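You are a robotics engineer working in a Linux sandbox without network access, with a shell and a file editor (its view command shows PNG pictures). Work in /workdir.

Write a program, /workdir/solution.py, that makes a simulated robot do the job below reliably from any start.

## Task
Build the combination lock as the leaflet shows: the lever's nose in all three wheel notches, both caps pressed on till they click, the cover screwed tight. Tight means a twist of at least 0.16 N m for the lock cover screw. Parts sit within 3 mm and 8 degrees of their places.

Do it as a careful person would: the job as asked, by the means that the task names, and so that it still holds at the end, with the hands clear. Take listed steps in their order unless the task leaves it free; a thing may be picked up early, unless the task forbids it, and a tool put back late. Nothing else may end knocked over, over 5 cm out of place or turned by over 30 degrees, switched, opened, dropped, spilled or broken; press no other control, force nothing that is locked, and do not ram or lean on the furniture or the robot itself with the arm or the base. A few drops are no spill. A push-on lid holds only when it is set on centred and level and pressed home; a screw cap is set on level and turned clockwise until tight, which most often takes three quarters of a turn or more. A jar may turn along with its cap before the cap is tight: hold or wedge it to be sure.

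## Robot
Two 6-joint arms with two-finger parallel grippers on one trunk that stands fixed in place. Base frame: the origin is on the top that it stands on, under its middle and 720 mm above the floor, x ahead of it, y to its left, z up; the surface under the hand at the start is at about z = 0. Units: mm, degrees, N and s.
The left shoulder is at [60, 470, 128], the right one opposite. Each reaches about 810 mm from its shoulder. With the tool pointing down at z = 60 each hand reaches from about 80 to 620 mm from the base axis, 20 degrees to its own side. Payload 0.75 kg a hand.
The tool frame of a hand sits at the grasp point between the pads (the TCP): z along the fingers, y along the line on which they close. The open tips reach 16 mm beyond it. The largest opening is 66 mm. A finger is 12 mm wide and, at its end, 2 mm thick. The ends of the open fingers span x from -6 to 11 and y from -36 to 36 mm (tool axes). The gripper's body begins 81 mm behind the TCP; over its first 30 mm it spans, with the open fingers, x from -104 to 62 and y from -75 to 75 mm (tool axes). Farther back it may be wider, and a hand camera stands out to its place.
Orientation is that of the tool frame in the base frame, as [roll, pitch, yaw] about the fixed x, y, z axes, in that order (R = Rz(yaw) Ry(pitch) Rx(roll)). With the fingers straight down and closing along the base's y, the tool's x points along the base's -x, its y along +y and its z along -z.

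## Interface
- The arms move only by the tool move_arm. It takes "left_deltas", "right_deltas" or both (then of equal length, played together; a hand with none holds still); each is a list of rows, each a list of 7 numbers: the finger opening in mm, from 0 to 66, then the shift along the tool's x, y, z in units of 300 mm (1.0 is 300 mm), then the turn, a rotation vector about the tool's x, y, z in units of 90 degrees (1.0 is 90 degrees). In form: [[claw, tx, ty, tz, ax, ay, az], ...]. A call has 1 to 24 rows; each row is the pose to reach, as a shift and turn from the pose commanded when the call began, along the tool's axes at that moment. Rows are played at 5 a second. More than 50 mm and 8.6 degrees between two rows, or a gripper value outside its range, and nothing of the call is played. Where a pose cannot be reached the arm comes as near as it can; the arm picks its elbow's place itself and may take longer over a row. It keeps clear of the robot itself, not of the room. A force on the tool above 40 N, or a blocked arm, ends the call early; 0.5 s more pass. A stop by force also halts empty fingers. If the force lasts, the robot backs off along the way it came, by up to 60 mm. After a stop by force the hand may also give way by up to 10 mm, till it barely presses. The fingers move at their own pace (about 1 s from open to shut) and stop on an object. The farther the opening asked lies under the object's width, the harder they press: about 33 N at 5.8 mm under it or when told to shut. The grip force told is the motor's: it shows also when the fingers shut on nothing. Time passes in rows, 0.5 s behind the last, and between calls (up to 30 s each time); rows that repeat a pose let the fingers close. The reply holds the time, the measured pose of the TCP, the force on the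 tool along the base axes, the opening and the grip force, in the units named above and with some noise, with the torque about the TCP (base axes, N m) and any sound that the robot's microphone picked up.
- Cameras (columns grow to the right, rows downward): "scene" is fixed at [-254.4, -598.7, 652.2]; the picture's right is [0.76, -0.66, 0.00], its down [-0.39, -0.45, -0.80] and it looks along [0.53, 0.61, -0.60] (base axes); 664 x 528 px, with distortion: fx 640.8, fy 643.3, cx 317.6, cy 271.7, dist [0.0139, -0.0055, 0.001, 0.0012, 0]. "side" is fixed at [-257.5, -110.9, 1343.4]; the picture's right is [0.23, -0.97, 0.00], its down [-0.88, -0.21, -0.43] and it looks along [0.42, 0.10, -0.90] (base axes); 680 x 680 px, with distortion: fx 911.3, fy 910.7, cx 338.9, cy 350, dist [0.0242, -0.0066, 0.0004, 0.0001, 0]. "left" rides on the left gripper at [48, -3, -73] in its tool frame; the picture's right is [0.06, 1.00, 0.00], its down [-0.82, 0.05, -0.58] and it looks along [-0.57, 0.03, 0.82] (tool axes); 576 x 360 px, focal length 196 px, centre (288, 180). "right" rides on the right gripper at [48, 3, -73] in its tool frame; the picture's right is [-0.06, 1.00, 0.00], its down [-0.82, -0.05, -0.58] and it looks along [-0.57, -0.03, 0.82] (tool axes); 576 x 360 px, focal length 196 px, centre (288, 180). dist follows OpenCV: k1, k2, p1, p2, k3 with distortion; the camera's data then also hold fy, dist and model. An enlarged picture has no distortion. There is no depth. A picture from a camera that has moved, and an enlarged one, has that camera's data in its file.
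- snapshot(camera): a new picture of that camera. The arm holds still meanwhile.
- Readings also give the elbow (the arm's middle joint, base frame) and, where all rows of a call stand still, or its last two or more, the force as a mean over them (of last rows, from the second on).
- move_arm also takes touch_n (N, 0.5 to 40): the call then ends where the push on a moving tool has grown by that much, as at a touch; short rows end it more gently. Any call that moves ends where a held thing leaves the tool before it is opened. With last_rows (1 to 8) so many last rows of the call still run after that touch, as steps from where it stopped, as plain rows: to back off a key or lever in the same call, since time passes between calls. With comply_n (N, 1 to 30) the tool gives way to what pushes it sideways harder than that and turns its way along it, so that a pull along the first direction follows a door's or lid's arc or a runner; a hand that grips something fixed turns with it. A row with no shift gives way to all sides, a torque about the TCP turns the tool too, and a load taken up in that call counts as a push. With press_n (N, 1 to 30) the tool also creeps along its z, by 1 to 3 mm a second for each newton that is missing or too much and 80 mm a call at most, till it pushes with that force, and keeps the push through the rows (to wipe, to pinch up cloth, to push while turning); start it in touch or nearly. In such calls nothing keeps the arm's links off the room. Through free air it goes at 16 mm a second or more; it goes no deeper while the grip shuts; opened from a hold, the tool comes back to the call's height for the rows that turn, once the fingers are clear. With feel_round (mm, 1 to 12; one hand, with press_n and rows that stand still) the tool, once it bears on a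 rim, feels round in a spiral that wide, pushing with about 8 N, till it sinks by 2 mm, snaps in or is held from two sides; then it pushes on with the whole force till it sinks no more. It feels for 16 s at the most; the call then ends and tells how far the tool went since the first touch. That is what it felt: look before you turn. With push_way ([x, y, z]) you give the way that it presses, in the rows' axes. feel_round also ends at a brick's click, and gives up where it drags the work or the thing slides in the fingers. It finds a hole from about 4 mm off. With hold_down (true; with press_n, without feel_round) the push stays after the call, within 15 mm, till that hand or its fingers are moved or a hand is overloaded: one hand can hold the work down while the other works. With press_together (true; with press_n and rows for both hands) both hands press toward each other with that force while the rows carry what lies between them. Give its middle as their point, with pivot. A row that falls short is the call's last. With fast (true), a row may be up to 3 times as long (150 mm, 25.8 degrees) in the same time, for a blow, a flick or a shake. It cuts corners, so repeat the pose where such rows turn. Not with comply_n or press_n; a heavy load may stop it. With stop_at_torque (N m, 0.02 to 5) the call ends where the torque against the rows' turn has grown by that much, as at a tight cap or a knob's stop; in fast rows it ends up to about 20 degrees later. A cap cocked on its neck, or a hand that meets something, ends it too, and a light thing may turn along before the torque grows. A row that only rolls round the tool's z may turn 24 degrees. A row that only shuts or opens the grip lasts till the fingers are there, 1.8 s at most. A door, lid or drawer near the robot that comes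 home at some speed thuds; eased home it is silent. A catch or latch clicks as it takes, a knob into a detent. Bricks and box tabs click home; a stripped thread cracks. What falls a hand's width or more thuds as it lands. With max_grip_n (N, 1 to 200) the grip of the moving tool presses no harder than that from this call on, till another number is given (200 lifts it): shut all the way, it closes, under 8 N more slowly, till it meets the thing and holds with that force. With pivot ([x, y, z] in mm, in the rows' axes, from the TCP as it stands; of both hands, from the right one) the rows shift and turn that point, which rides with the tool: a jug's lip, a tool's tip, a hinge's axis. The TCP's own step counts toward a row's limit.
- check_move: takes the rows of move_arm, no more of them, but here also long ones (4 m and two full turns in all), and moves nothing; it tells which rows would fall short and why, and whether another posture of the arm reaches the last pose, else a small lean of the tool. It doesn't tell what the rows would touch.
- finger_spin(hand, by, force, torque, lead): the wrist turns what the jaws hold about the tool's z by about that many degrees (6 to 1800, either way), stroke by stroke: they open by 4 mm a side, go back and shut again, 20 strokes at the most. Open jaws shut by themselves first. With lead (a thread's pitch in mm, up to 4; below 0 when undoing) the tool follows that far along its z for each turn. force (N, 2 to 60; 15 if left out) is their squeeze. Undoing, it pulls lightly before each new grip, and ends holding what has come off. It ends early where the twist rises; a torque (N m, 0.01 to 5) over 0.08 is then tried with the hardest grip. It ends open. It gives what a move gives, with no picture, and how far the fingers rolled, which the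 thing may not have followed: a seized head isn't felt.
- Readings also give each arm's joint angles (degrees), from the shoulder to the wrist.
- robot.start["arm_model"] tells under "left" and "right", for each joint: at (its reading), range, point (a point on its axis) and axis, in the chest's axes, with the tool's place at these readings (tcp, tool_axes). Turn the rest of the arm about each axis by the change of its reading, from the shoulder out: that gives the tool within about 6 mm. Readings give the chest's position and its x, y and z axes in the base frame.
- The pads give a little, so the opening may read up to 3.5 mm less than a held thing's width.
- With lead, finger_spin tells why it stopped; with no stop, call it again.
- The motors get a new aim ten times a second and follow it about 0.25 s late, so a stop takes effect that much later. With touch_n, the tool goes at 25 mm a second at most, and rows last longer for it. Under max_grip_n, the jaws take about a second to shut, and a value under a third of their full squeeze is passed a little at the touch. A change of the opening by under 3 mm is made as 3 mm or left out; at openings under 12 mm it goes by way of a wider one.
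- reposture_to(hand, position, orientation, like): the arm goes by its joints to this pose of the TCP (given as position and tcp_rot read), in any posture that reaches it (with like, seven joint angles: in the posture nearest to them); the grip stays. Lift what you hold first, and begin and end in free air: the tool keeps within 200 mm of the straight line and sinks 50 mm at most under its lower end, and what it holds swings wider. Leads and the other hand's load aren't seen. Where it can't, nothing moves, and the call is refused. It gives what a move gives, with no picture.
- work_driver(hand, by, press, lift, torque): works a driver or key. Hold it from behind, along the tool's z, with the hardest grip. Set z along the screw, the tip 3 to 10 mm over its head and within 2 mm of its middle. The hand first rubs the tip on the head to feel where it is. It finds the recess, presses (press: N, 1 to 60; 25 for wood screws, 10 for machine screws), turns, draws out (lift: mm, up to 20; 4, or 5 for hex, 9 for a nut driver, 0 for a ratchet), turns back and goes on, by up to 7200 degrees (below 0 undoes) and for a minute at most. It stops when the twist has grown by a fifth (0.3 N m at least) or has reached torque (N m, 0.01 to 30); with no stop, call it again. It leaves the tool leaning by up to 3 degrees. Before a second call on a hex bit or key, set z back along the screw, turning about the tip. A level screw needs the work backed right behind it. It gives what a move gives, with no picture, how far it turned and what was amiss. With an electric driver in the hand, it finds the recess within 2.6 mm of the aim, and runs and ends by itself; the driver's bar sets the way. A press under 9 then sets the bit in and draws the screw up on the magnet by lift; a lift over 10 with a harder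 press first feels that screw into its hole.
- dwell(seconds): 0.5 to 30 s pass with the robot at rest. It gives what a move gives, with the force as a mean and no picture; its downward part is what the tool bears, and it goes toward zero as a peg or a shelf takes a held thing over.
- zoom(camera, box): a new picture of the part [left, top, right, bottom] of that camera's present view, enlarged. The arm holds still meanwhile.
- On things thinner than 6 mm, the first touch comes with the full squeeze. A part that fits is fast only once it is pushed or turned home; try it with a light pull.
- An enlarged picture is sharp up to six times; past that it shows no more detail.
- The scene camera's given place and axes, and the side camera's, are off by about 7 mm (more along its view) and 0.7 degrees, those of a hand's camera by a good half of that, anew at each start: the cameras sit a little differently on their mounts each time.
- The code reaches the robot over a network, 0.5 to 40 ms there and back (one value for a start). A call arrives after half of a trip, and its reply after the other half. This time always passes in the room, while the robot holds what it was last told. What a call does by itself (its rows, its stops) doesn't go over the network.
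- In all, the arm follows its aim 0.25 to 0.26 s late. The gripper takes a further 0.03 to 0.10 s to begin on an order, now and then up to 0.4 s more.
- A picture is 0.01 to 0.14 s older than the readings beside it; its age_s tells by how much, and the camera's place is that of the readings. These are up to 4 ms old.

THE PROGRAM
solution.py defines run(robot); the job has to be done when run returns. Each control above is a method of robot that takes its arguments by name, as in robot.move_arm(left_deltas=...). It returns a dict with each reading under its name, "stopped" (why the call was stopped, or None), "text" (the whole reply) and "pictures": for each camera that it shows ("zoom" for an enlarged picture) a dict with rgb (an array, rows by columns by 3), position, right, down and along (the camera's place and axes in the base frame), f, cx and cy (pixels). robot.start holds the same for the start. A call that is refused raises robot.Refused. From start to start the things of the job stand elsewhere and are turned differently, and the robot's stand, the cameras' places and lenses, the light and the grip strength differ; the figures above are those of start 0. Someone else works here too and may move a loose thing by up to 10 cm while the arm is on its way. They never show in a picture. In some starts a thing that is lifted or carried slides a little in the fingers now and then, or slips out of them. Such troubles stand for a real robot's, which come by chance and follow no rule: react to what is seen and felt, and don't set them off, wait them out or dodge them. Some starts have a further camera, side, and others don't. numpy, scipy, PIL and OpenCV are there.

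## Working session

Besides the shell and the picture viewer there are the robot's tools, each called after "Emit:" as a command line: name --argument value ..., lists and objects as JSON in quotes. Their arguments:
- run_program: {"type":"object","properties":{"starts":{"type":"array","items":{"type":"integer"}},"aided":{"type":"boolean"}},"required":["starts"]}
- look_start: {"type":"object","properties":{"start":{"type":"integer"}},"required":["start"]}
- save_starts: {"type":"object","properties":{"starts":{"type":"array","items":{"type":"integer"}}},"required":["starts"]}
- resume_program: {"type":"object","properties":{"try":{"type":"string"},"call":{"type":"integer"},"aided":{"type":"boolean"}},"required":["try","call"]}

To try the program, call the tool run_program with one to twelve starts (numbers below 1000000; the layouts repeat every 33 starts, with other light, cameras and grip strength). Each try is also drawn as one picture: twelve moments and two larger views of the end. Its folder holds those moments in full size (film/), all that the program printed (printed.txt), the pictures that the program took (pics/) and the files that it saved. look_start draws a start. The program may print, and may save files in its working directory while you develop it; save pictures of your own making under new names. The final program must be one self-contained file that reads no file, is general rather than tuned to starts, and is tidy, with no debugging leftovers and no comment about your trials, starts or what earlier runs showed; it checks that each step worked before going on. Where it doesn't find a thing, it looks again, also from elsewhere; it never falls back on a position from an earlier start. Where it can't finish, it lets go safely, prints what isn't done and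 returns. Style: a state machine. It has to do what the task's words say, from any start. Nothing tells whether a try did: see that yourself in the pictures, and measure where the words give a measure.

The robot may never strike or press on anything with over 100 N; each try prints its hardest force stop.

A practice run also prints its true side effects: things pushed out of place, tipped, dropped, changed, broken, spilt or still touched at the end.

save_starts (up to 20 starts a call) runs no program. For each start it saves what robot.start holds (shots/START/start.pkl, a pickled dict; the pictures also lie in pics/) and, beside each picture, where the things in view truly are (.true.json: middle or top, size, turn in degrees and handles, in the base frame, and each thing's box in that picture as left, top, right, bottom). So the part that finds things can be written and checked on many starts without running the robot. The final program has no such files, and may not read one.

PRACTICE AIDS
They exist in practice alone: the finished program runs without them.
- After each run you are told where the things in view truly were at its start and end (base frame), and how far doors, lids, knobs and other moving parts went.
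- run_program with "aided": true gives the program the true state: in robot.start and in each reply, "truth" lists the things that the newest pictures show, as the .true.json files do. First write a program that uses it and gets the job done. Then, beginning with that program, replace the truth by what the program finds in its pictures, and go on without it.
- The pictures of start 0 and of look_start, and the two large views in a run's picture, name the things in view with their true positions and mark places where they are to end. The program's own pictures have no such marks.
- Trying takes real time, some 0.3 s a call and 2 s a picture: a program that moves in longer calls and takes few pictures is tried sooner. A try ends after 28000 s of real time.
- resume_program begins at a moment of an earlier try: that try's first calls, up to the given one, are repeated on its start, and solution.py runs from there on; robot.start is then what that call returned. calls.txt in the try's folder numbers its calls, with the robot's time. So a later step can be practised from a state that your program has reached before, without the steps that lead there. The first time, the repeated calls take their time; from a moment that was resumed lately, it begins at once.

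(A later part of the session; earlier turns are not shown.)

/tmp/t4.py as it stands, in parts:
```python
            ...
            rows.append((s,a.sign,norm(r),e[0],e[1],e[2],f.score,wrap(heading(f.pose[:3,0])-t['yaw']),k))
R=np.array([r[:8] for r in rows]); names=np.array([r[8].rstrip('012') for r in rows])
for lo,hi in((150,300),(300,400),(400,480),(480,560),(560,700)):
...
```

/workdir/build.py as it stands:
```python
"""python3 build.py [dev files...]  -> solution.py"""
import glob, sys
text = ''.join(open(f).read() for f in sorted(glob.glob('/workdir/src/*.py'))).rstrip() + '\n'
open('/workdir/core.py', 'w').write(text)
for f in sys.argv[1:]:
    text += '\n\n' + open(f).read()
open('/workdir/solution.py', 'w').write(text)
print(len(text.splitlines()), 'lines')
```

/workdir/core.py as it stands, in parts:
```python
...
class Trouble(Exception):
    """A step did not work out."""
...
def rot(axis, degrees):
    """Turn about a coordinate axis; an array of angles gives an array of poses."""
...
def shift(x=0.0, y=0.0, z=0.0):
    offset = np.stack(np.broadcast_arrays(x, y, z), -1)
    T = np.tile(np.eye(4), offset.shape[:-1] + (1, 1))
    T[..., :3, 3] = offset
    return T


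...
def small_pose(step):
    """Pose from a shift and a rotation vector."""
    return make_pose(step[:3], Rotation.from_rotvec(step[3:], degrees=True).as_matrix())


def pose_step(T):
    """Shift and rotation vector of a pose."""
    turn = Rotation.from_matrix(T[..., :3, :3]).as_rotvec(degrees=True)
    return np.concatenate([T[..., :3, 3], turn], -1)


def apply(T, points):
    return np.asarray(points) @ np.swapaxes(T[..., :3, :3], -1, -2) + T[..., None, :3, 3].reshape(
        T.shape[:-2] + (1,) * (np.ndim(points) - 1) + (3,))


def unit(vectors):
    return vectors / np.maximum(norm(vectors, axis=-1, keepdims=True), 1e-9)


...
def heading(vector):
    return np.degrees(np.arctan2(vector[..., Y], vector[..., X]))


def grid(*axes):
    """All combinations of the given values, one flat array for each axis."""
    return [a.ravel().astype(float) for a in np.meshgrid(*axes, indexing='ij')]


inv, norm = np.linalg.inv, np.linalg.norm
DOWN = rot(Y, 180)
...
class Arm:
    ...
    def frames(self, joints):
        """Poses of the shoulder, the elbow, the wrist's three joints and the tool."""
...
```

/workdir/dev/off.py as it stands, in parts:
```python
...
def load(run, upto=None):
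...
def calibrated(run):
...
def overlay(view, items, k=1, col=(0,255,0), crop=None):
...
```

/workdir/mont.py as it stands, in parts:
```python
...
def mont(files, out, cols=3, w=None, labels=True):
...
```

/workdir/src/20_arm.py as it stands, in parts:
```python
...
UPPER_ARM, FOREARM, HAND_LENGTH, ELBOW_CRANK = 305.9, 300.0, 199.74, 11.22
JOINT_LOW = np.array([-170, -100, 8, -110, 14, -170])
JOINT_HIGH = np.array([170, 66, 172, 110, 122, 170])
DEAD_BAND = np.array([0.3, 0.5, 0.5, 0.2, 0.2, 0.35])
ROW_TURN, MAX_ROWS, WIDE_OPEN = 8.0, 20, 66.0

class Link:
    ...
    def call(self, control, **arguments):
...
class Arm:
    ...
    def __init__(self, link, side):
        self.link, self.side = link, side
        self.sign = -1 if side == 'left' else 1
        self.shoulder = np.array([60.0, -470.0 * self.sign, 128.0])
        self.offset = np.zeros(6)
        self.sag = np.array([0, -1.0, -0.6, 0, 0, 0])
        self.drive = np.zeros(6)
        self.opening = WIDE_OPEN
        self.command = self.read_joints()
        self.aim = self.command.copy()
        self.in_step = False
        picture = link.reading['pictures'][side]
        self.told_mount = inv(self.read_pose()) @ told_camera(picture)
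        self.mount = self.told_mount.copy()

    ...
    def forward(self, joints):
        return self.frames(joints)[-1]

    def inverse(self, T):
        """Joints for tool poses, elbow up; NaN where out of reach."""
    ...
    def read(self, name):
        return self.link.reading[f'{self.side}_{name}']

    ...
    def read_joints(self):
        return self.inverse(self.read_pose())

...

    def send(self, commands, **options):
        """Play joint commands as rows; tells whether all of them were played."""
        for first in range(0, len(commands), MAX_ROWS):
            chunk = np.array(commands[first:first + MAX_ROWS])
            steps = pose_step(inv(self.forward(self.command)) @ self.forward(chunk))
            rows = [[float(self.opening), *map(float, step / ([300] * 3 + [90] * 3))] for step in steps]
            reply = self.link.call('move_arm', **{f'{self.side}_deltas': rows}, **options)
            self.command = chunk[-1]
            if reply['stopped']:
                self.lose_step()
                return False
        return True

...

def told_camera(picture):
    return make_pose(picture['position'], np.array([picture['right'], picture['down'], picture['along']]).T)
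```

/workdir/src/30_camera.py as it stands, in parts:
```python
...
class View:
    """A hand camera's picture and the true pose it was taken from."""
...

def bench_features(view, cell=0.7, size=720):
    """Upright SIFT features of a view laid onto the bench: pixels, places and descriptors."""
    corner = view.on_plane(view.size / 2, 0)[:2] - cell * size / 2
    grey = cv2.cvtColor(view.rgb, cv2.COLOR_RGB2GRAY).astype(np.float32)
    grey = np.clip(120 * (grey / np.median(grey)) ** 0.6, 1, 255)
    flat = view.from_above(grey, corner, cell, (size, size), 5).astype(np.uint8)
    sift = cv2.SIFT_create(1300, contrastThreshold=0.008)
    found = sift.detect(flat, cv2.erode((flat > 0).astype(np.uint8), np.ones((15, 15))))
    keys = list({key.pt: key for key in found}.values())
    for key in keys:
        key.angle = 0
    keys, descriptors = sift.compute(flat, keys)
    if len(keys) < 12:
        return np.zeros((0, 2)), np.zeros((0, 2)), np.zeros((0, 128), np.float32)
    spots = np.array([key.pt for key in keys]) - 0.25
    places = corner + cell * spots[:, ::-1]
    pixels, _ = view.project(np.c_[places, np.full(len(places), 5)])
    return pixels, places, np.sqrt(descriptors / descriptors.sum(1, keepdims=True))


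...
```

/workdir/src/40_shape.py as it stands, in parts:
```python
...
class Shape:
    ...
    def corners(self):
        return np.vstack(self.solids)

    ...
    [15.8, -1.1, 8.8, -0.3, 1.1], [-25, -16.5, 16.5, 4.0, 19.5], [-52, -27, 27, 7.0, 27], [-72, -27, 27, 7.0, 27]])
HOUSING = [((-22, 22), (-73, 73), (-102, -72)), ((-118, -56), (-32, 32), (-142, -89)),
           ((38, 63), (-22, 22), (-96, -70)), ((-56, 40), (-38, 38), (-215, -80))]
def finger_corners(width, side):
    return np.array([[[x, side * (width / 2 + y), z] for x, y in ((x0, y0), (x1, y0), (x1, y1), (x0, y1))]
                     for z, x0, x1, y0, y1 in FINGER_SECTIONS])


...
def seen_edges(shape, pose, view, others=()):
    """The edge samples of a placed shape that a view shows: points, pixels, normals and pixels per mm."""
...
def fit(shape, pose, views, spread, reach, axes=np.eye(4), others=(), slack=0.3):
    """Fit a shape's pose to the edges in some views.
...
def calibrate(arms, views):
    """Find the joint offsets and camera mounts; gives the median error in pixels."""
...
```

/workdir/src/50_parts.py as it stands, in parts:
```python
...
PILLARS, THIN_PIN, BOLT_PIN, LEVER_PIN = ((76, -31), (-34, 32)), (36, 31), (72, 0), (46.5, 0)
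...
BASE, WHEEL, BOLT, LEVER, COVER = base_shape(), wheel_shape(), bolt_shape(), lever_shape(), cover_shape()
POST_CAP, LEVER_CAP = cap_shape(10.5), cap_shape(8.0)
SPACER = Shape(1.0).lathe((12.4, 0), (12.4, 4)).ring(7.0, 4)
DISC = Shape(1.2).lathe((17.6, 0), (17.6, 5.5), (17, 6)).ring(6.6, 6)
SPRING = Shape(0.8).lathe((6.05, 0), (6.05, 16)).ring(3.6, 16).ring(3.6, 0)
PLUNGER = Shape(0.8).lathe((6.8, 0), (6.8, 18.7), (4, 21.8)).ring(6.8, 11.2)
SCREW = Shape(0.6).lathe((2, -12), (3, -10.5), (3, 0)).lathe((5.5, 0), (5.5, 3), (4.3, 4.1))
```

```bash
cd /workdir && sed -i 's/,k))$/,c[0],c[1],k))/; s/r\[:8\]/r[:10]/; s/r\[8\].rstrip/r[10].rstrip/' /tmp/t4.py; cat >> /tmp/t4.py <<'E'
for s in STARTS:
    m=(R[:,0]==s)&(R[:,6]>.4); P=R[m,8:10]; E=R[m,3:5]; n=len(P)
    A=np.vstack([np.c_[np.ones(n),np.zeros(n),-P[:,1]],np.c_[np.zeros(n),np.ones(n),P[:,0]]]); x=np.linalg.lstsq(A,E.T.ravel())[0]
    print('rigid',s,n,x[:2],round(x[2]*57.3,2),(A@x-E.T.ravel()).std().round(2))
E
python3 /tmp/t4.py | tail -12
```

```text
rigid 0 13 [-1.16 -0.02] 0.11 0.47
rigid 1 12 [-2.36 -0.2 ] 0.22 0.96
rigid 3 9 [-3.39  0.76] 0.31 1.44
rigid 7 12 [-0.92 -0.64] 0.28 0.53
rigid 8 6 [-3.39 -2.08] 0.68 0.49
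rigid 9 14 [ 5.06 -1.86] 0.24 0.55
rigid 11 4 [-5.49 -1.31] 0.62 0.44
rigid 13 14 [-1.67 -1.23] -0.31 0.49
rigid 16 5 [-1.35  0.74] -0.54 0.53
rigid 19 11 [4.64 1.6 ] 0.51 0.51
rigid 20 11 [ 3.81 -1.1 ] 0.32 0.49
rigid 22 11 [0.51 1.64] 0.02 0.27
```

```bash
cd /workdir && cat > /tmp/t5.py <<'E'
from dev.off import *
import re
Q=[];E=[];S=[]
L,arms,v,t=load('008_start0',1)
for s in STARTS:
    for l in open(f'runs/008_start{s}/notes.txt'):
        m=re.findall(r'\[([^\]]*)\]',l)
        if len(m)==3: Q.append(np.array(m[1].split(),float)); E.append(np.array(m[2].split(),float)); S.append((s,'right' in l))
Q=np.array(Q);E=np.array(E)-[0,-1,-.6,0,0,0]*np.ones(6);S=np.array(S); print(len(Q),E.mean(0),E.std(0))
a=arms[1]
def torque(q):
    def h(q):
        e,w,t=a.frames(q); return np.stack([e[:,2,3],w[:,2,3],t[:,2,3],t[:,2,0]*100],-1)
    return np.stack([(h(q+np.eye(6)[j]*.01)-h(q))/np.radians(.01) for j in range(6)],1)
T=torque(Q)
for j in range(6):
    A=np.c_[T[:,j],np.ones(len(Q))]; x=np.linalg.lstsq(A,E[:,j],rcond=1e-4)[0]; r=E[:,j]-A@x
    print(j,x*[1000,1000,1000,1000,1],r.std().round(2),np.array([r[(S[:,0]==s)&(S[:,1]==k)].mean() for s in STARTS[:5] for k in (0,1)]))
E
python3 /tmp/t5.py; python3 - <<'E'
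import pickle,numpy as np
np.set_printoptions(precision=2,suppress=True)
for s in range(0,23,2):
    p=pickle.load(open(f'/workdir/shots/{s}/start.pkl','rb'))['pictures']; print(s,list(p),np.array(p['scene']['position']),np.array(p['scene']['along']),round(p['scene']['f']),p['scene']['rgb'].shape,round(p['left']['f'],1),p['left']['rgb'].shape)
E
```

```text
432 [ 0.02  0.74  0.58 -0.06 -0.06  0.01] [0.16 0.35 0.32 0.17 0.24 0.19]
0 [0.   0.   0.   0.   0.02] 0.16 [-0.    0.05  0.04 -0.02  0.01 -0.03 -0.    0.   -0.01  0.01]
1 [-1.06 -0.64 -1.11 -0.17 -0.  ] 0.23 [-0.04 -0.04 -0.1  -0.    0.02  0.02 -0.09 -0.02  0.02  0.  ]
2 [ 0.   -0.79 -1.23  0.32  0.  ] 0.32 [ 0.04  0.03  0.17 -0.05 -0.04  0.1   0.16 -0.   -0.01 -0.02]
3 [ 0.   -0.   -1.49  0.58 -0.03] 0.14 [-0.05 -0.07 -0.02 -0.02  0.04  0.04 -0.02 -0.02 -0.03  0.02]
4 [ 0.    0.   -0.2  -0.48 -0.05] 0.24 [ 0.01 -0.04 -0.13  0.07 -0.04 -0.03 -0.13  0.02 -0.03  0.03]
5 [ 0.   -0.    0.   -0.85  0.02] 0.19 [-0.    0.08 -0.02 -0.06 -0.03 -0.07  0.01 -0.02  0.05  0.06]
0 ['scene', 'right', 'left', 'side'] [-254.4 -598.7  652.2] [ 0.53  0.61 -0.6 ] 641 (528, 664, 3) 195.6 (360, 576, 3)
2 ['scene', 'right', 'left', 'side'] [ 488.3 -756.5  434.1] [-0.26  0.87 -0.41] 662 (528, 664, 3) 195.6 (360, 576, 3)
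4 ['scene', 'right', 'left', 'side'] [-423.3 -776.6  775.8] [ 0.59  0.6  -0.53] 721 (528, 664, 3) 195.6 (360, 576, 3)
6 ['scene', 'right', 'left', 'side'] [-168.5 -635.3 1178. ] [ 0.37  0.47 -0.8 ] 721 (528, 664, 3) 195.6 (360, 576, 3)
8 ['scene', 'right', 'left', 'side'] [-238.2 -198.6 1334.6] [ 0.28  0.18 -0.94] 702 (528, 664, 3) 195.6 (360, 576, 3)
10 ['scene', 'right', 'left', 'side'] [-234.7 -593.4  671.4] [ 0.45  0.66 -0.6 ] 648 (528, 664, 3) 195.6 (360, 576, 3)
12 ['scene', 'right', 'left', 'side'] [-327.8 -548.1  485.8] [ 0.66  0.65 -0.37] 721 (528, 664, 3) 195.6 (360, 576, 3)
14 ['scene', 'right', 'left', 'side'] [-220.2 -695.5  630.5] [ 0.55  0.67 -0.5 ] 576 (528, 664, 3) 195.6 (360, 576, 3)
16 ['scene', 'right', 'left', 'side'] [-328.  -581.3  752.6] [ 0.5   0.66 -0.55] 721 (528, 664, 3) 195.6 (360, 576, 3)
18 ['scene', 'right', 'left', 'side'] [ 355.2 -682.4  645.8] [-0.18  0.75 -0.63] 594 (528, 664, 3) 195.6 (360, 576, 3)
20 ['scene', 'right', 'left', 'side'] [-128.5 -547.9  782.9] [ 0.36  0.6  -0.72] 587 (528, 664, 3) 195.6 (360, 576, 3)
22 ['scene', 'right', 'left', 'side'] [-405.2 -481.6  620.6] [ 0.63  0.55 -0.55] 677 (528, 664, 3) 195.6 (360, 576, 3)
```

```bash
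cd /workdir
python3 - <<'E'
s=open('/workdir/src/20_arm.py').read()
s=s.replace("JOINT_LOW = np.array([-170, -100, 8, -110, 14, -170])","JOINT_LOW = np.array([-170, -100, 20, -110, 14, -170])")
s=s.replace("        self.sag = np.array([0, -1.0, -0.6, 0, 0, 0])\n        self.drive = np.zeros(6)\n","        self.trim = np.zeros(6)\n")
a=s.index('    def send(self'); b=s.index('def told_camera')
s=s[:a]+'''    def command_for(self, joints):
        """The command under which the arm hangs at these joints."""
        nudged = joints + np.vstack([np.zeros(6), 0.1 * np.eye(6)])
        energy = sum(weight * frame[:, Z, 3] for weight, frame in zip(LINK_WEIGHTS, self.frames(nudged)))
        return joints - self.offset + self.trim + (energy[1:] - energy[0]) / np.radians(0.1)

    def send(self, commands, **options):
        """Play joint commands as rows; tells whether all of them were played."""
        for first in range(0, len(commands), MAX_ROWS):
            chunk = np.array(commands[first:first + MAX_ROWS])
            steps = pose_step(inv(self.forward(self.command)) @ self.forward(chunk))
            rows = [[float(self.opening), *map(float, step / ([300] * 3 + [90] * 3))] for step in steps]
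            reply = self.link.call('move_arm', **{f'{self.side}_deltas': rows}, **options)
            self.command = chunk[-1]
            if reply['stopped']:
                self.lose_step()
                return False
        return True

    def lose_step(self):
        """After a call that moved the command by itself, take the command to be where the arm is."""
        self.command, self.aim = self.read_joints(), self.joints
        self.in_step = False

    def regain_step(self):
        """In free air, give the arm an absolute command so that relative rows add up again."""
        self.aim, self.trim = self.joints, np.zeros(6)
        self.command = self.command_for(self.aim)
        T = self.forward(self.command)
        angles = Rotation.from_matrix(T[:3, :3]).as_euler('xyz', degrees=True)
        self.link.call('reposture_to', hand=self.side, position=T[:3, 3].tolist(),
                       orientation=angles.tolist(), like=np.insert(self.command, 2, 0).tolist())
        self.in_step = True

    def between(self, path, speed):
        """Joints along a path of waypoints, at most `speed` mm or a row's turn apart."""
        fine = np.vstack([np.linspace(a, b, 8, endpoint=False) for a, b in zip(path, path[1:])] + [path[-1]])
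        poses = self.forward(fine)
        steps = pose_step(inv(poses[:-1]) @ poses[1:])
        effort = np.maximum(norm(steps[:, :3], axis=1) / speed, norm(steps[:, 3:], axis=1) / ROW_TURN)
        clock = np.r_[0, np.cumsum(effort + 1e-9)]
        ticks = np.linspace(0, clock[-1], int(np.ceil(clock[-1])) + 1)[1:]
        return np.array([np.interp(ticks, clock, joint) for joint in fine.T]).T

    def follow(self, *legs, **options):
        """Play legs of (waypoints, speed), leading each moving joint by its friction."""
        commands, drive = [], np.zeros(6)
        for waypoints, speed in legs:
            if np.isnan(waypoints).any():
                raise Trouble('a pose is out of reach')
            for aim in self.between(np.vstack([self.aim, waypoints]), speed):
                drive, self.aim = np.clip(drive + (aim - self.aim) / 0.1, -1, 1), aim
                commands.append(self.command_for(aim) + DEAD_BAND * drive)
        return self.send(commands + commands[-1:], **options)

    def straight(self, start, end):
        """Waypoints on the line between two poses."""
        step = pose_step(inv(start) @ end)
        count = int(norm(step[:3]) / 12) + 1
        return self.inverse(np.array([start @ small_pose(step * k / count) for k in range(1, count + 1)]))

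    def go(self, T, speed=15.0, **options):
        return self.follow((self.straight(self.forward(self.aim), T), speed), **options)

    def come_down(self, T, rise=14.0):
        """Come slowly down onto a pose, each joint always from the same side; gives the error."""
        above = shift(z=rise) @ T
        approach = self.straight(self.forward(self.aim), above)
        approach[-1] -= RUN_UP
        if not self.follow((approach, 15), (approach[-1:], 15), (self.straight(above, T), 5)):
            raise Trouble('the arm was stopped')
        return self.pose[:3, 3] - T[:3, 3]

    def learn_trim(self, gain):
        self.trim -= np.clip(gain * (self.joints - self.aim), -1, 1)

    def land(self, T, tolerance, tries=4):
        """Come down onto a pose in free air, again and again until it is met."""
        for attempt in range(tries):
            error = self.come_down(T)
            self.learn_trim(0.5 if attempt else 0.8)
            if norm(error) < tolerance:
                break
        return error

    def grip(self, opening):
        """Let the joints rest and work the fingers; gives the opening they reach."""
        if self.in_step:
            self.send([self.command_for(self.aim)])
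        self.opening = float(np.clip(opening, 0, WIDE_OPEN))
        self.send([self.command] * 2)
        return self.read('grip_width')


'''+s[b:]
s=s.replace("ROW_TURN, MAX_ROWS, WIDE_OPEN = 8.0, 20, 66.0","RUN_UP = np.array([0.6, 0, 0, 1.0, 0, 1.0])\nLINK_WEIGHTS = (1.06e-3, 0.7e-3, 1.2e-3)\nROW_TURN, MAX_ROWS, WIDE_OPEN = 6.0, 24, 66.0")
s=s.replace("        self.told_mount = inv","        self.lens = np.array([picture['cx'], picture['cy'], picture['f']], float)\n        self.frame = np.array(np.shape(picture['rgb'])[1::-1]) if 'rgb' in picture else np.array([576, 360])\n        self.told_mount = inv")
open('/workdir/src/20_arm.py','w').write(s)

s=open('/workdir/src/30_camera.py').read()
s=s.replace('''def bench_features(''','''def take_view(arm, points=None):
    """A picture from a hand's camera, enlarged round the given points."""
    if points is None:
        return View(arm, arm.link.call('snapshot', camera=arm.side)['pictures'][arm.side])
    local = apply(inv(arm.pose @ arm.mount), points)
    pixels = np.clip(arm.lens[:2] + arm.lens[2] * local[:, :2] / np.maximum(local[:, 2:], 1), 0, arm.frame)
    size = arm.frame * np.clip(np.ceil(72 * (np.ptp(pixels, axis=0) / arm.frame).max()) / 72, 1 / 6, 1)
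    corner = np.clip(np.rint((pixels.min(0) + pixels.max(0) - size) / 2), 0, arm.frame - size)
    box = np.rint(np.r_[corner, corner + size]).astype(int).tolist()
    return View(arm, arm.link.call('zoom', camera=arm.side, box=box)['pictures']['zoom'])


def bench_features(''')
open('/workdir/src/30_camera.py','w').write(s)
E
cat >> src/50_parts.py <<'E'

def grips(point, width, depths, turns=(0, 180), tilts=range(-180, 180, 5), across=(PAD_MIDDLE,)):
    """Tool poses that pinch a part at `point`, the tips `depths` beyond it; with their widths and costs."""
    turn, tilt, depth, x = grid(turns, tilts, depths, across)
    poses = shift(*point) @ rot(Z, turn) @ rot(Y, tilt) @ DOWN @ shift(-x, 0, depth - FINGER_TIP)
    return poses, np.full(len(poses), width), 0.25 * (max(depths) - depth) + 0.1 * abs(x - PAD_MIDDLE)


class Kind:
    """A kind of part: its shape, the turns that leave it the same, how it can lie and be held."""

    def __init__(self, shape, holds, rests=(0,), round_=True, reversible=False):
        self.shape, self.round = shape, round_
        self.grips, self.widths, self.costs = (np.concatenate(column) for column in zip(*holds))
        self.spins = rot(Z, np.arange(0.0, 360, 15 if round_ else 360))
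        if reversible:
            self.spins = np.vstack([self.spins, shift(z=2 * shape.middle[Z]) @ rot(X, 180) @ self.spins])
        self.rests = [self.grounded(turn if np.ndim(turn) else rot(Y, turn)) for turn in rests]

    def grounded(self, turn):
        """The pose with this turn that has its middle over the origin and touches the plane z = 0."""
        centred = turn @ shift(*-self.shape.middle)
        return shift(z=-apply(centred, self.shape.corners)[:, Z].min()) @ centred


RIM_TURNS = [turn for turn in range(0, 360, 10) if 25 < (turn + 90) % 180 < 155]
wheel = Kind(WHEEL, [grips((0, 0, 2.5), 54, (4.5, 1.9), RIM_TURNS, (-20, -10, 0, 10, 20), (1.5,))], round_=False)
spacer = Kind(SPACER, [grips((0, 0, 2), 24.8, (4, 1.5), (0,), (-20, -10, 0, 10, 20))], reversible=True)
disc = Kind(DISC, [grips((0, 0, 3), 35.2, (4.5, 2.4), (0,), (-20, -10, 0, 10, 20))])
post_cap = Kind(POST_CAP, [grips((0, 0, 6.5), 21, (4.5, 2.5), (0,))], (0, 90, 180))
lever_cap = Kind(LEVER_CAP, [grips((0, 0, 6.5), 16, (4.5, 2.5), (0,))], (0, 90, 180))
spring = Kind(SPRING, [grips((0, 0, 9), 12.1, (4, 2), (0,))], (0, 90), reversible=True)
plunger = Kind(PLUNGER, [grips((0, 0, 11), 13.6, (4, 2), (0,))], (0, 90, 180))
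screw = Kind(SCREW, [grips((0, 0, 1.5), 11, (3.5, 2.5), (0,), across=(2, PAD_MIDDLE, 5.5))], (76, 180))
bolt = Kind(BOLT, [grips((x, 0, 12), 24, (4,)) for x in (0, 10, 16, 22)], round_=False)
lever = Kind(LEVER, [grips((0, 0, 13), 17.8, (5, 3)), grips((8.5, 0, 11.5), 35, (3,), (90, 270))],
             (0, rot(X, 90), -90), round_=False, reversible=True)
cover = Kind(COVER, [grips((0, 0, 70), 28.2, (6,), range(0, 360, 15), (-10, 0, 10))], round_=False)


@dataclass(eq=False)
class Part:
    name: str
    kind: Kind
    seat: np.ndarray            # its place in the lock's frame
    entry: float                # how far above the seat it first meets what it goes onto
    drop: float = 0.0           # how far above the seat it is let go
    pose: np.ndarray = None
    fitted: bool = False

    @property
    def shape(self):
        return self.kind.shape

    @property
    def placed(self):
        return self.shape, self.pose


def leaflet():
    """The parts in the order in which they go in."""
    parts = []
    for level, metal in enumerate(('brass', 'steel', 'copper')):
        z = 33 + 9 * level
        parts += [Part(f'{metal} wheel', wheel, shift(z=z), 75 - z, 0.5),
                  Part(f'spacer {level + 1}', spacer, shift(z=z + 5), 70 - z, 3.5)]
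    return parts + [
        Part('drive disc', disc, shift(z=60), 15, 0.5),
        Part('post cap', post_cap, shift(z=66.5), 8.5),
        Part('bolt', bolt, shift(*BOLT_PIN, 28), 12),
        Part('lever', lever, shift(*LEVER_PIN, 32.5) @ rot(Z, 180), 31.8),
        Part('lever cap', lever_cap, shift(*LEVER_PIN, 56), 8.3),
        Part('spring', spring, shift(*THIN_PIN, 28), 26, 10),
        Part('plunger', plunger, shift(*THIN_PIN, 44), 10),
        Part('cover', cover, shift(22, 0, 22), 59),
        *[Part(f'screw {k + 1}', screw, shift(*place, 84), 12, 8) for k, place in enumerate(PILLARS)]]


E
sed -i 's/^HOUSING = /FINGER_TIP, PAD_MIDDLE = 15.8, 3.5\nHOUSING = /' src/40_shape.py
cat > src/60_space.py <<'E'
# ---------------------------------------------------------------- free space and planning in it

CELL, MAP_CORNER, MAP_SHAPE = 1.5, np.array([-150.0, -570.0]), (560, 880)
LEVELS = np.r_[0:30:2, 30:102:3, 102:200:12, 230, 600]
HOVER, MOVE_COST = 45.0, 3.0


def map_cells(points):
    cells = np.clip(np.rint((points[..., :2] - MAP_CORNER) / CELL), 0, np.subtract(MAP_SHAPE, 1)).astype(int)
    return cells[..., 0], cells[..., 1]


def draw_solids(placed):
    """A height map of (shape, pose) pairs."""
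    height = np.zeros(MAP_SHAPE, np.float32)
    solids = [apply(pose, solid) for shape, pose in placed for solid in shape.solids]
    for solid in sorted(solids, key=lambda corners: corners[:, Z].max()):
        outline = cv2.convexHull(np.rint(16 * (solid[:, 1::-1] - MAP_CORNER[::-1]) / CELL).astype(np.int32))
        cv2.fillConvexPoly(height, outline, float(solid[:, Z].max()), shift=4)
    return height


def lattice(near, far, counts):
    """Points that fill the block between two four-cornered sections."""
    u, v, w = (t[:, None] for t in grid(*[np.linspace(0, 1, count) for count in counts]))
    a, b, c, d = near[:, None] * (1 - w) + far[:, None] * w
    return (a * (1 - u) + b * u) * (1 - v) + (d * (1 - u) + c * u) * v


@lru_cache(maxsize=None)
def hand_points(opening):
    blocks = []
    for side in (-1, 1):
        tip, knuckle, root, _ = finger_corners(opening, side)
        blocks += [lattice(tip, knuckle, (4, 2, 10)), lattice(knuckle, root, (5, 3, 4))]
    for spans in HOUSING:
        blocks.append(np.transpose(grid(*[np.linspace(a, b, int((b - a) / 22) + 2) for a, b in spans])))
    return np.vstack(blocks)


class Space:
    """Where things stand, as heights and as the room to the side at each level."""

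    def __init__(self, ground, placed):
        self.height = np.maximum(ground, draw_solids(placed))
        self.rooms = np.array([np.minimum(4 * CELL * cv2.distanceTransform(
            (self.height <= level).astype(np.uint8), cv2.DIST_L2, 5), 255).astype(np.uint8) for level in LEVELS])

    def room(self, points, below=0.0):
        """How far points, lowered by `below`, are from the nearest thing beside them."""
        cells, z = map_cells(points), points[..., Z] - below
        level = np.minimum(np.searchsorted(LEVELS, z), len(LEVELS) - 1)
        return np.where(z >= self.height[cells], self.rooms[level, *cells] / 4, 0)

    def crowding(self, tools, points, margin=0.0):
        """0 where points that ride with the tool have ample room, up to 1 where little; inf where they hit."""
        back = np.maximum(FINGER_TIP - points[:, Z], 0)
        spare = self.room(apply(tools, points), 0.3 + 0.05 * back + margin) - (0.5 + 0.05 * back + margin)
        tight = np.clip(1 - spare / (4 + 0.08 * back), 0, None).max(-1)
        return np.where(tight < 1, tight ** 2, np.inf)

    def posture_cost(self, arm, tools):
        """How awkward tool poses are for an arm; inf where it cannot take them."""
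        joints = np.nan_to_num(arm.inverse(tools), nan=999)
        slack = np.minimum(joints - JOINT_LOW, JOINT_HIGH - joints)
        cost = (2 * np.clip(1 - slack / 30, 0, 1) ** 2 + (joints * [0, 0, 0, 1 / 120, 0, 1 / 250]) ** 2).sum(-1)
        elbow_room = self.room(arm.frames(joints)[0][..., :3, 3])
        return np.where((slack.min(-1) > 0) & (elbow_room > 40), cost, np.inf)

    def hand_cost(self, arm, tools, openings):
        """The cost of bringing an open hand down to each of some tool poses."""
        cost = np.maximum(self.posture_cost(arm, tools), self.posture_cost(arm, shift(z=HOVER + 15) @ tools))
        for opening in set(openings):
            rows = np.flatnonzero((openings == opening) & np.isfinite(cost))
            for chunk in np.array_split(rows, len(rows) // 500 + 1):
                cost[chunk] += 4 * self.crowding(tools[chunk], hand_points(opening))
        return cost

    def clearings(self, count):
        """Level, open spots between the arms where a part can be set down."""
        x, y = grid(np.arange(90, 400, 10), np.arange(-160, 260, 10))
        cells = map_cells(np.c_[x, y])
        spots = np.c_[x, y, self.height[cells]]
        level = (ndimage.minimum_filter(self.height, 41)[cells] > spots[:, Z] - 1) & (spots[:, Z] < 15)
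        room = np.minimum(self.room(spots, -2), 60) + 0.5 * self.room(spots, -40)
        worth = np.where(level & (self.room(spots, -2) > 28), room - 0.3 * norm(spots[:, :2] - (130, 10), axis=1), -1e9)
        chosen = []
        while len(chosen) < count and worth.max() > -1e9:
            chosen.append(spots[worth.argmax()])
            worth[norm(spots - chosen[-1], axis=1) < 50] = -1e9
        return chosen

    def route(self, arm, goal, points):
        """Waypoints to the joints `goal` that keep the hand's and its load's points clear, as low as may be."""
        ends = arm.forward(np.array([arm.aim, goal]))
        middle = arm.inverse(shift(300, -150 * arm.sign, 220) @ DOWN)
        for margin, via, height in product((14, 4), ([], [middle]), (0, 70, 110, 150, 190, 230)):
            first, last = (raised(arm, end, height) for end in ends)
            path = np.array([arm.aim, first, *via, last, goal])
            if np.isnan(path).any():
                continue
            tools = arm.forward(arm.between(path, 15))
            away = norm(tools[:, None, :2, 3] - ends[:, :2, 3], axis=-1).min(1)
            margins = np.minimum(margin, 0.4 * away)[:, None]
            if np.isfinite(self.crowding(tools, points, margins) + self.posture_cost(arm, tools)).all():
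                return path[1:]
        raise Trouble('there is no clear way')


def raised(arm, T, height):
    """Joints for a pose lifted to at least `height`, drawn in if the arm is too short."""
    if T[Z, 3] >= height:
        return arm.inverse(T)
    T = shift(z=height - T[Z, 3]) @ T
    wrist = apply(T, (0, 0, -HAND_LENGTH)) - arm.shoulder
    excess = max(norm(wrist[:2]) - np.sqrt(595 ** 2 - wrist[Z] ** 2), 0)
    return arm.inverse(shift(*-excess * unit(wrist[:2])) @ T)


def jaw_opening(width):
    return np.minimum(np.ceil(width + 10), WIDE_OPEN)


@dataclass
class Move:
    """One pick and place: the part's pose at both ends and the tool's pose on the part."""
    arm: Arm
    start: np.ndarray
    goal: np.ndarray
    grip: np.ndarray
    width: float
    final: bool


def grip_costs(space, arm, kind, poses, tilt_scale):
    """For each pose of a part and each grip the least cost, and the spin of the part that gives it."""
    turned = poses[:, None] @ kind.spins
    tilt = np.degrees(np.arccos(np.clip(-turned[..., Z, :3] @ kind.grips[:, :3, Z].T, -1, 1)))
    roll = np.degrees(np.arcsin(np.clip(turned[..., Z, :3] @ kind.grips[:, :3, Y].T, -1, 1)))
    least_roll = abs(roll).min((1, 2), keepdims=True)
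    pose, spin, grip = index = np.nonzero((tilt < 58) & (abs(roll) < least_roll + 8))
    cost = np.full(tilt.shape, np.inf)
    cost[index] = (space.hand_cost(arm, turned[pose, spin] @ kind.grips[grip], jaw_opening(kind.widths[grip]))
                   + (tilt[index] / tilt_scale) ** 2 + (roll[index] / 15) ** 2 + kind.costs[grip])
    return cost.min(1), cost.argmin(1)


def plan_move(space, arms, part, seat):
    """The first move of the cheapest chain that takes a part, by way of clearings, to its seat."""
    kind = part.kind
    stations = [shift(*spot) @ rot(Z, turn) @ rest for spot in space.clearings(5) for rest in kind.rests
                for turn in range(0, 360, 360 if kind.round and abs(rest[Z, Z]) > 0.999 else 30)]
    poses = np.array([part.pose, *stations, seat])
    tables = []
    for arm in arms:
        loose, seated = grip_costs(space, arm, kind, poses[:-1], 35), grip_costs(space, arm, kind, poses[-1:], 14)
        tables.append([np.vstack(pair) for pair in zip(loose, seated)])
    cost, spin = np.moveaxis(tables, 1, 0)
    to_go = np.r_[np.full(len(poses) - 1, np.inf), 0]
    for _ in range(4):
        onward = cost + to_go[:, None]
        total = MOVE_COST + cost + onward.min(1, keepdims=True)
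        to_go[1:-1] = total.min((0, 2))[1:-1]
    if not np.isfinite(total[:, 0].min()):
        raise Trouble(f'no grip leads the {part.name} to its place')
    a, g = np.unravel_index(total[:, 0].argmin(), total[:, 0].shape)
    goal = onward[a, :, g].argmin()
    return Move(arms[a], poses[0] @ kind.spins[spin[a, 0, g]], poses[goal] @ kind.spins[spin[a, goal, g]],
                kind.grips[g], kind.widths[g], goal == len(poses) - 1)


E
python3 build.py
cat > dev/prep.py <<'E'
"""offline: calibration + truth-seeded part poses for the aided harness -> dev/known.pkl"""
from dev.off import *
NAMES = {'brass wheel': 'brass lock wheel', 'steel wheel': 'steel lock wheel', 'copper wheel': 'copper lock wheel', 'spacer 1': 'wheel spacer0', 'spacer 2': 'wheel spacer1', 'spacer 3': 'wheel spacer2',
  'drive disc': 'drive disc', 'post cap': 'post cap', 'bolt': 'lock bolt', 'lever': 'lock lever', 'lever cap': 'lever cap', 'spring': 'relock spring', 'plunger': 'relock plunger', 'cover': 'lock cover', 'screw 1': 'lock cover screw0', 'screw 2': 'lock cover screw1'}
if __name__ == '__main__':
    L, arms, views, truth = calibrated('008_start0'); vs = [v for v in views[:72] if v.kind == 'zoom']
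    base = fit(BASE, shift(277.2, 72.1, 0) @ rot(Z, -90), vs, [4, 4, 1, .1, .1, 2], 3.); print(pose_step(base.pose), base.score)
    poses = {}; ims = []
    for p in leaflet():
        t = truth[NAMES[p.name]]; best = None
        rest = p.kind.rests[0]; z0 = max(t['foot_top_z'][0], 0)
        for yaw in (range(0, 360, 30) if p.kind is screw else (t['yaw'], t['yaw'] + 180) if p.kind is lever else (t['yaw'],)):
            T = shift(t['centre'][0] - 1.3, t['centre'][1] + .5, z0) @ rot(Z, yaw) @ rest
            f = fit(p.shape, T, vs, [3, 3, .7, .01, .01, 15 if p.kind is screw else .01 if p.kind.round else 3], 2.5)
            if best is None or f.score > best.score: best = f
        poses[p.name] = best.pose; print(p.name, pose_step(best.pose), round(best.score, 2), t['yaw'], heading(best.pose[:3, 0]))
        v = max(vs, key=lambda v: len(seen_edges(p.shape, best.pose, v)[0]) / norm(v.eye - best.pose[:3, 3])); ims.append(overlay(v, [(p.shape, best.pose)], k=3, crop=220))
    mont(ims, 'pics/m1.png', 8)
    pickle.dump({0: dict(cal=[(a.offset, a.mount) for a in arms], base=base.pose, poses=poses)}, open('dev/known.pkl', 'wb'))
E
python3 dev/prep.py
```

```text
972 lines
[277.14  72.65  -0.19   0.03  -0.04 -89.97] 0.49985556919736684
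brass wheel [407.15 357.25  18.16   0.     0.   -57.8 ] 0.63 -58.0 -57.79647669864413
spacer 1 [487.69 366.79  18.14  -0.    -0.   -93.  ] 0.65 -93.0 -92.99999999999999
steel wheel [ 318.13  271.18   18.33   -0.      0.   -152.53] 0.68 -153.0 -152.5279771148991
spacer 2 [485.01 308.71  17.75   0.    -0.   -93.  ] 0.68 -93.0 -92.99999999999699
copper wheel [322.35 361.16  17.81   0.     0.   -22.71] 0.53 -23.0 -22.70656318369823
spacer 3 [482.16 250.76  17.77   0.     0.   -93.  ] 0.7 -93.0 -93.0000000000158
drive disc [403.   267.69  18.35   0.    -0.   -93.  ] 0.57 -93.0 -93.00000000011337
post cap [160.47  56.     0.72   0.    -0.    44.  ] 0.57 44.0 44.00000000000206
bolt [ 151.32 -322.19    0.2     0.      0.    -66.64] 0.65 -67.0 -66.64182630738605
lever [146.16 107.28   0.21   0.     0.   119.91] 0.56 -61.0 119.90503183079632
lever cap [ 166.51 -216.03    0.25   -0.      0.   -114.  ] 0.55 -114.0 -113.99999999999991
spring [ 376.62 -322.     -1.49   -0.      0.     -1.  ] 0.72 -1.0 -1.0000000001458813
plunger [392.67 -50.58  -1.42  -0.    -0.   170.  ] 0.62 170.0 169.99999999993716
cover [435.25  51.01  -1.06   0.     0.    78.92] 0.55 79.0 78.9224753587111
screw 1 [ 187.67  -88.55    5.27   97.6    21.99 -124.93] 0.4 26.0 -154.60733572606395
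screw 2 [  93.62 -217.16    4.83 -106.71    7.7   136.58] 0.34 -57.0 171.74155781096243
```

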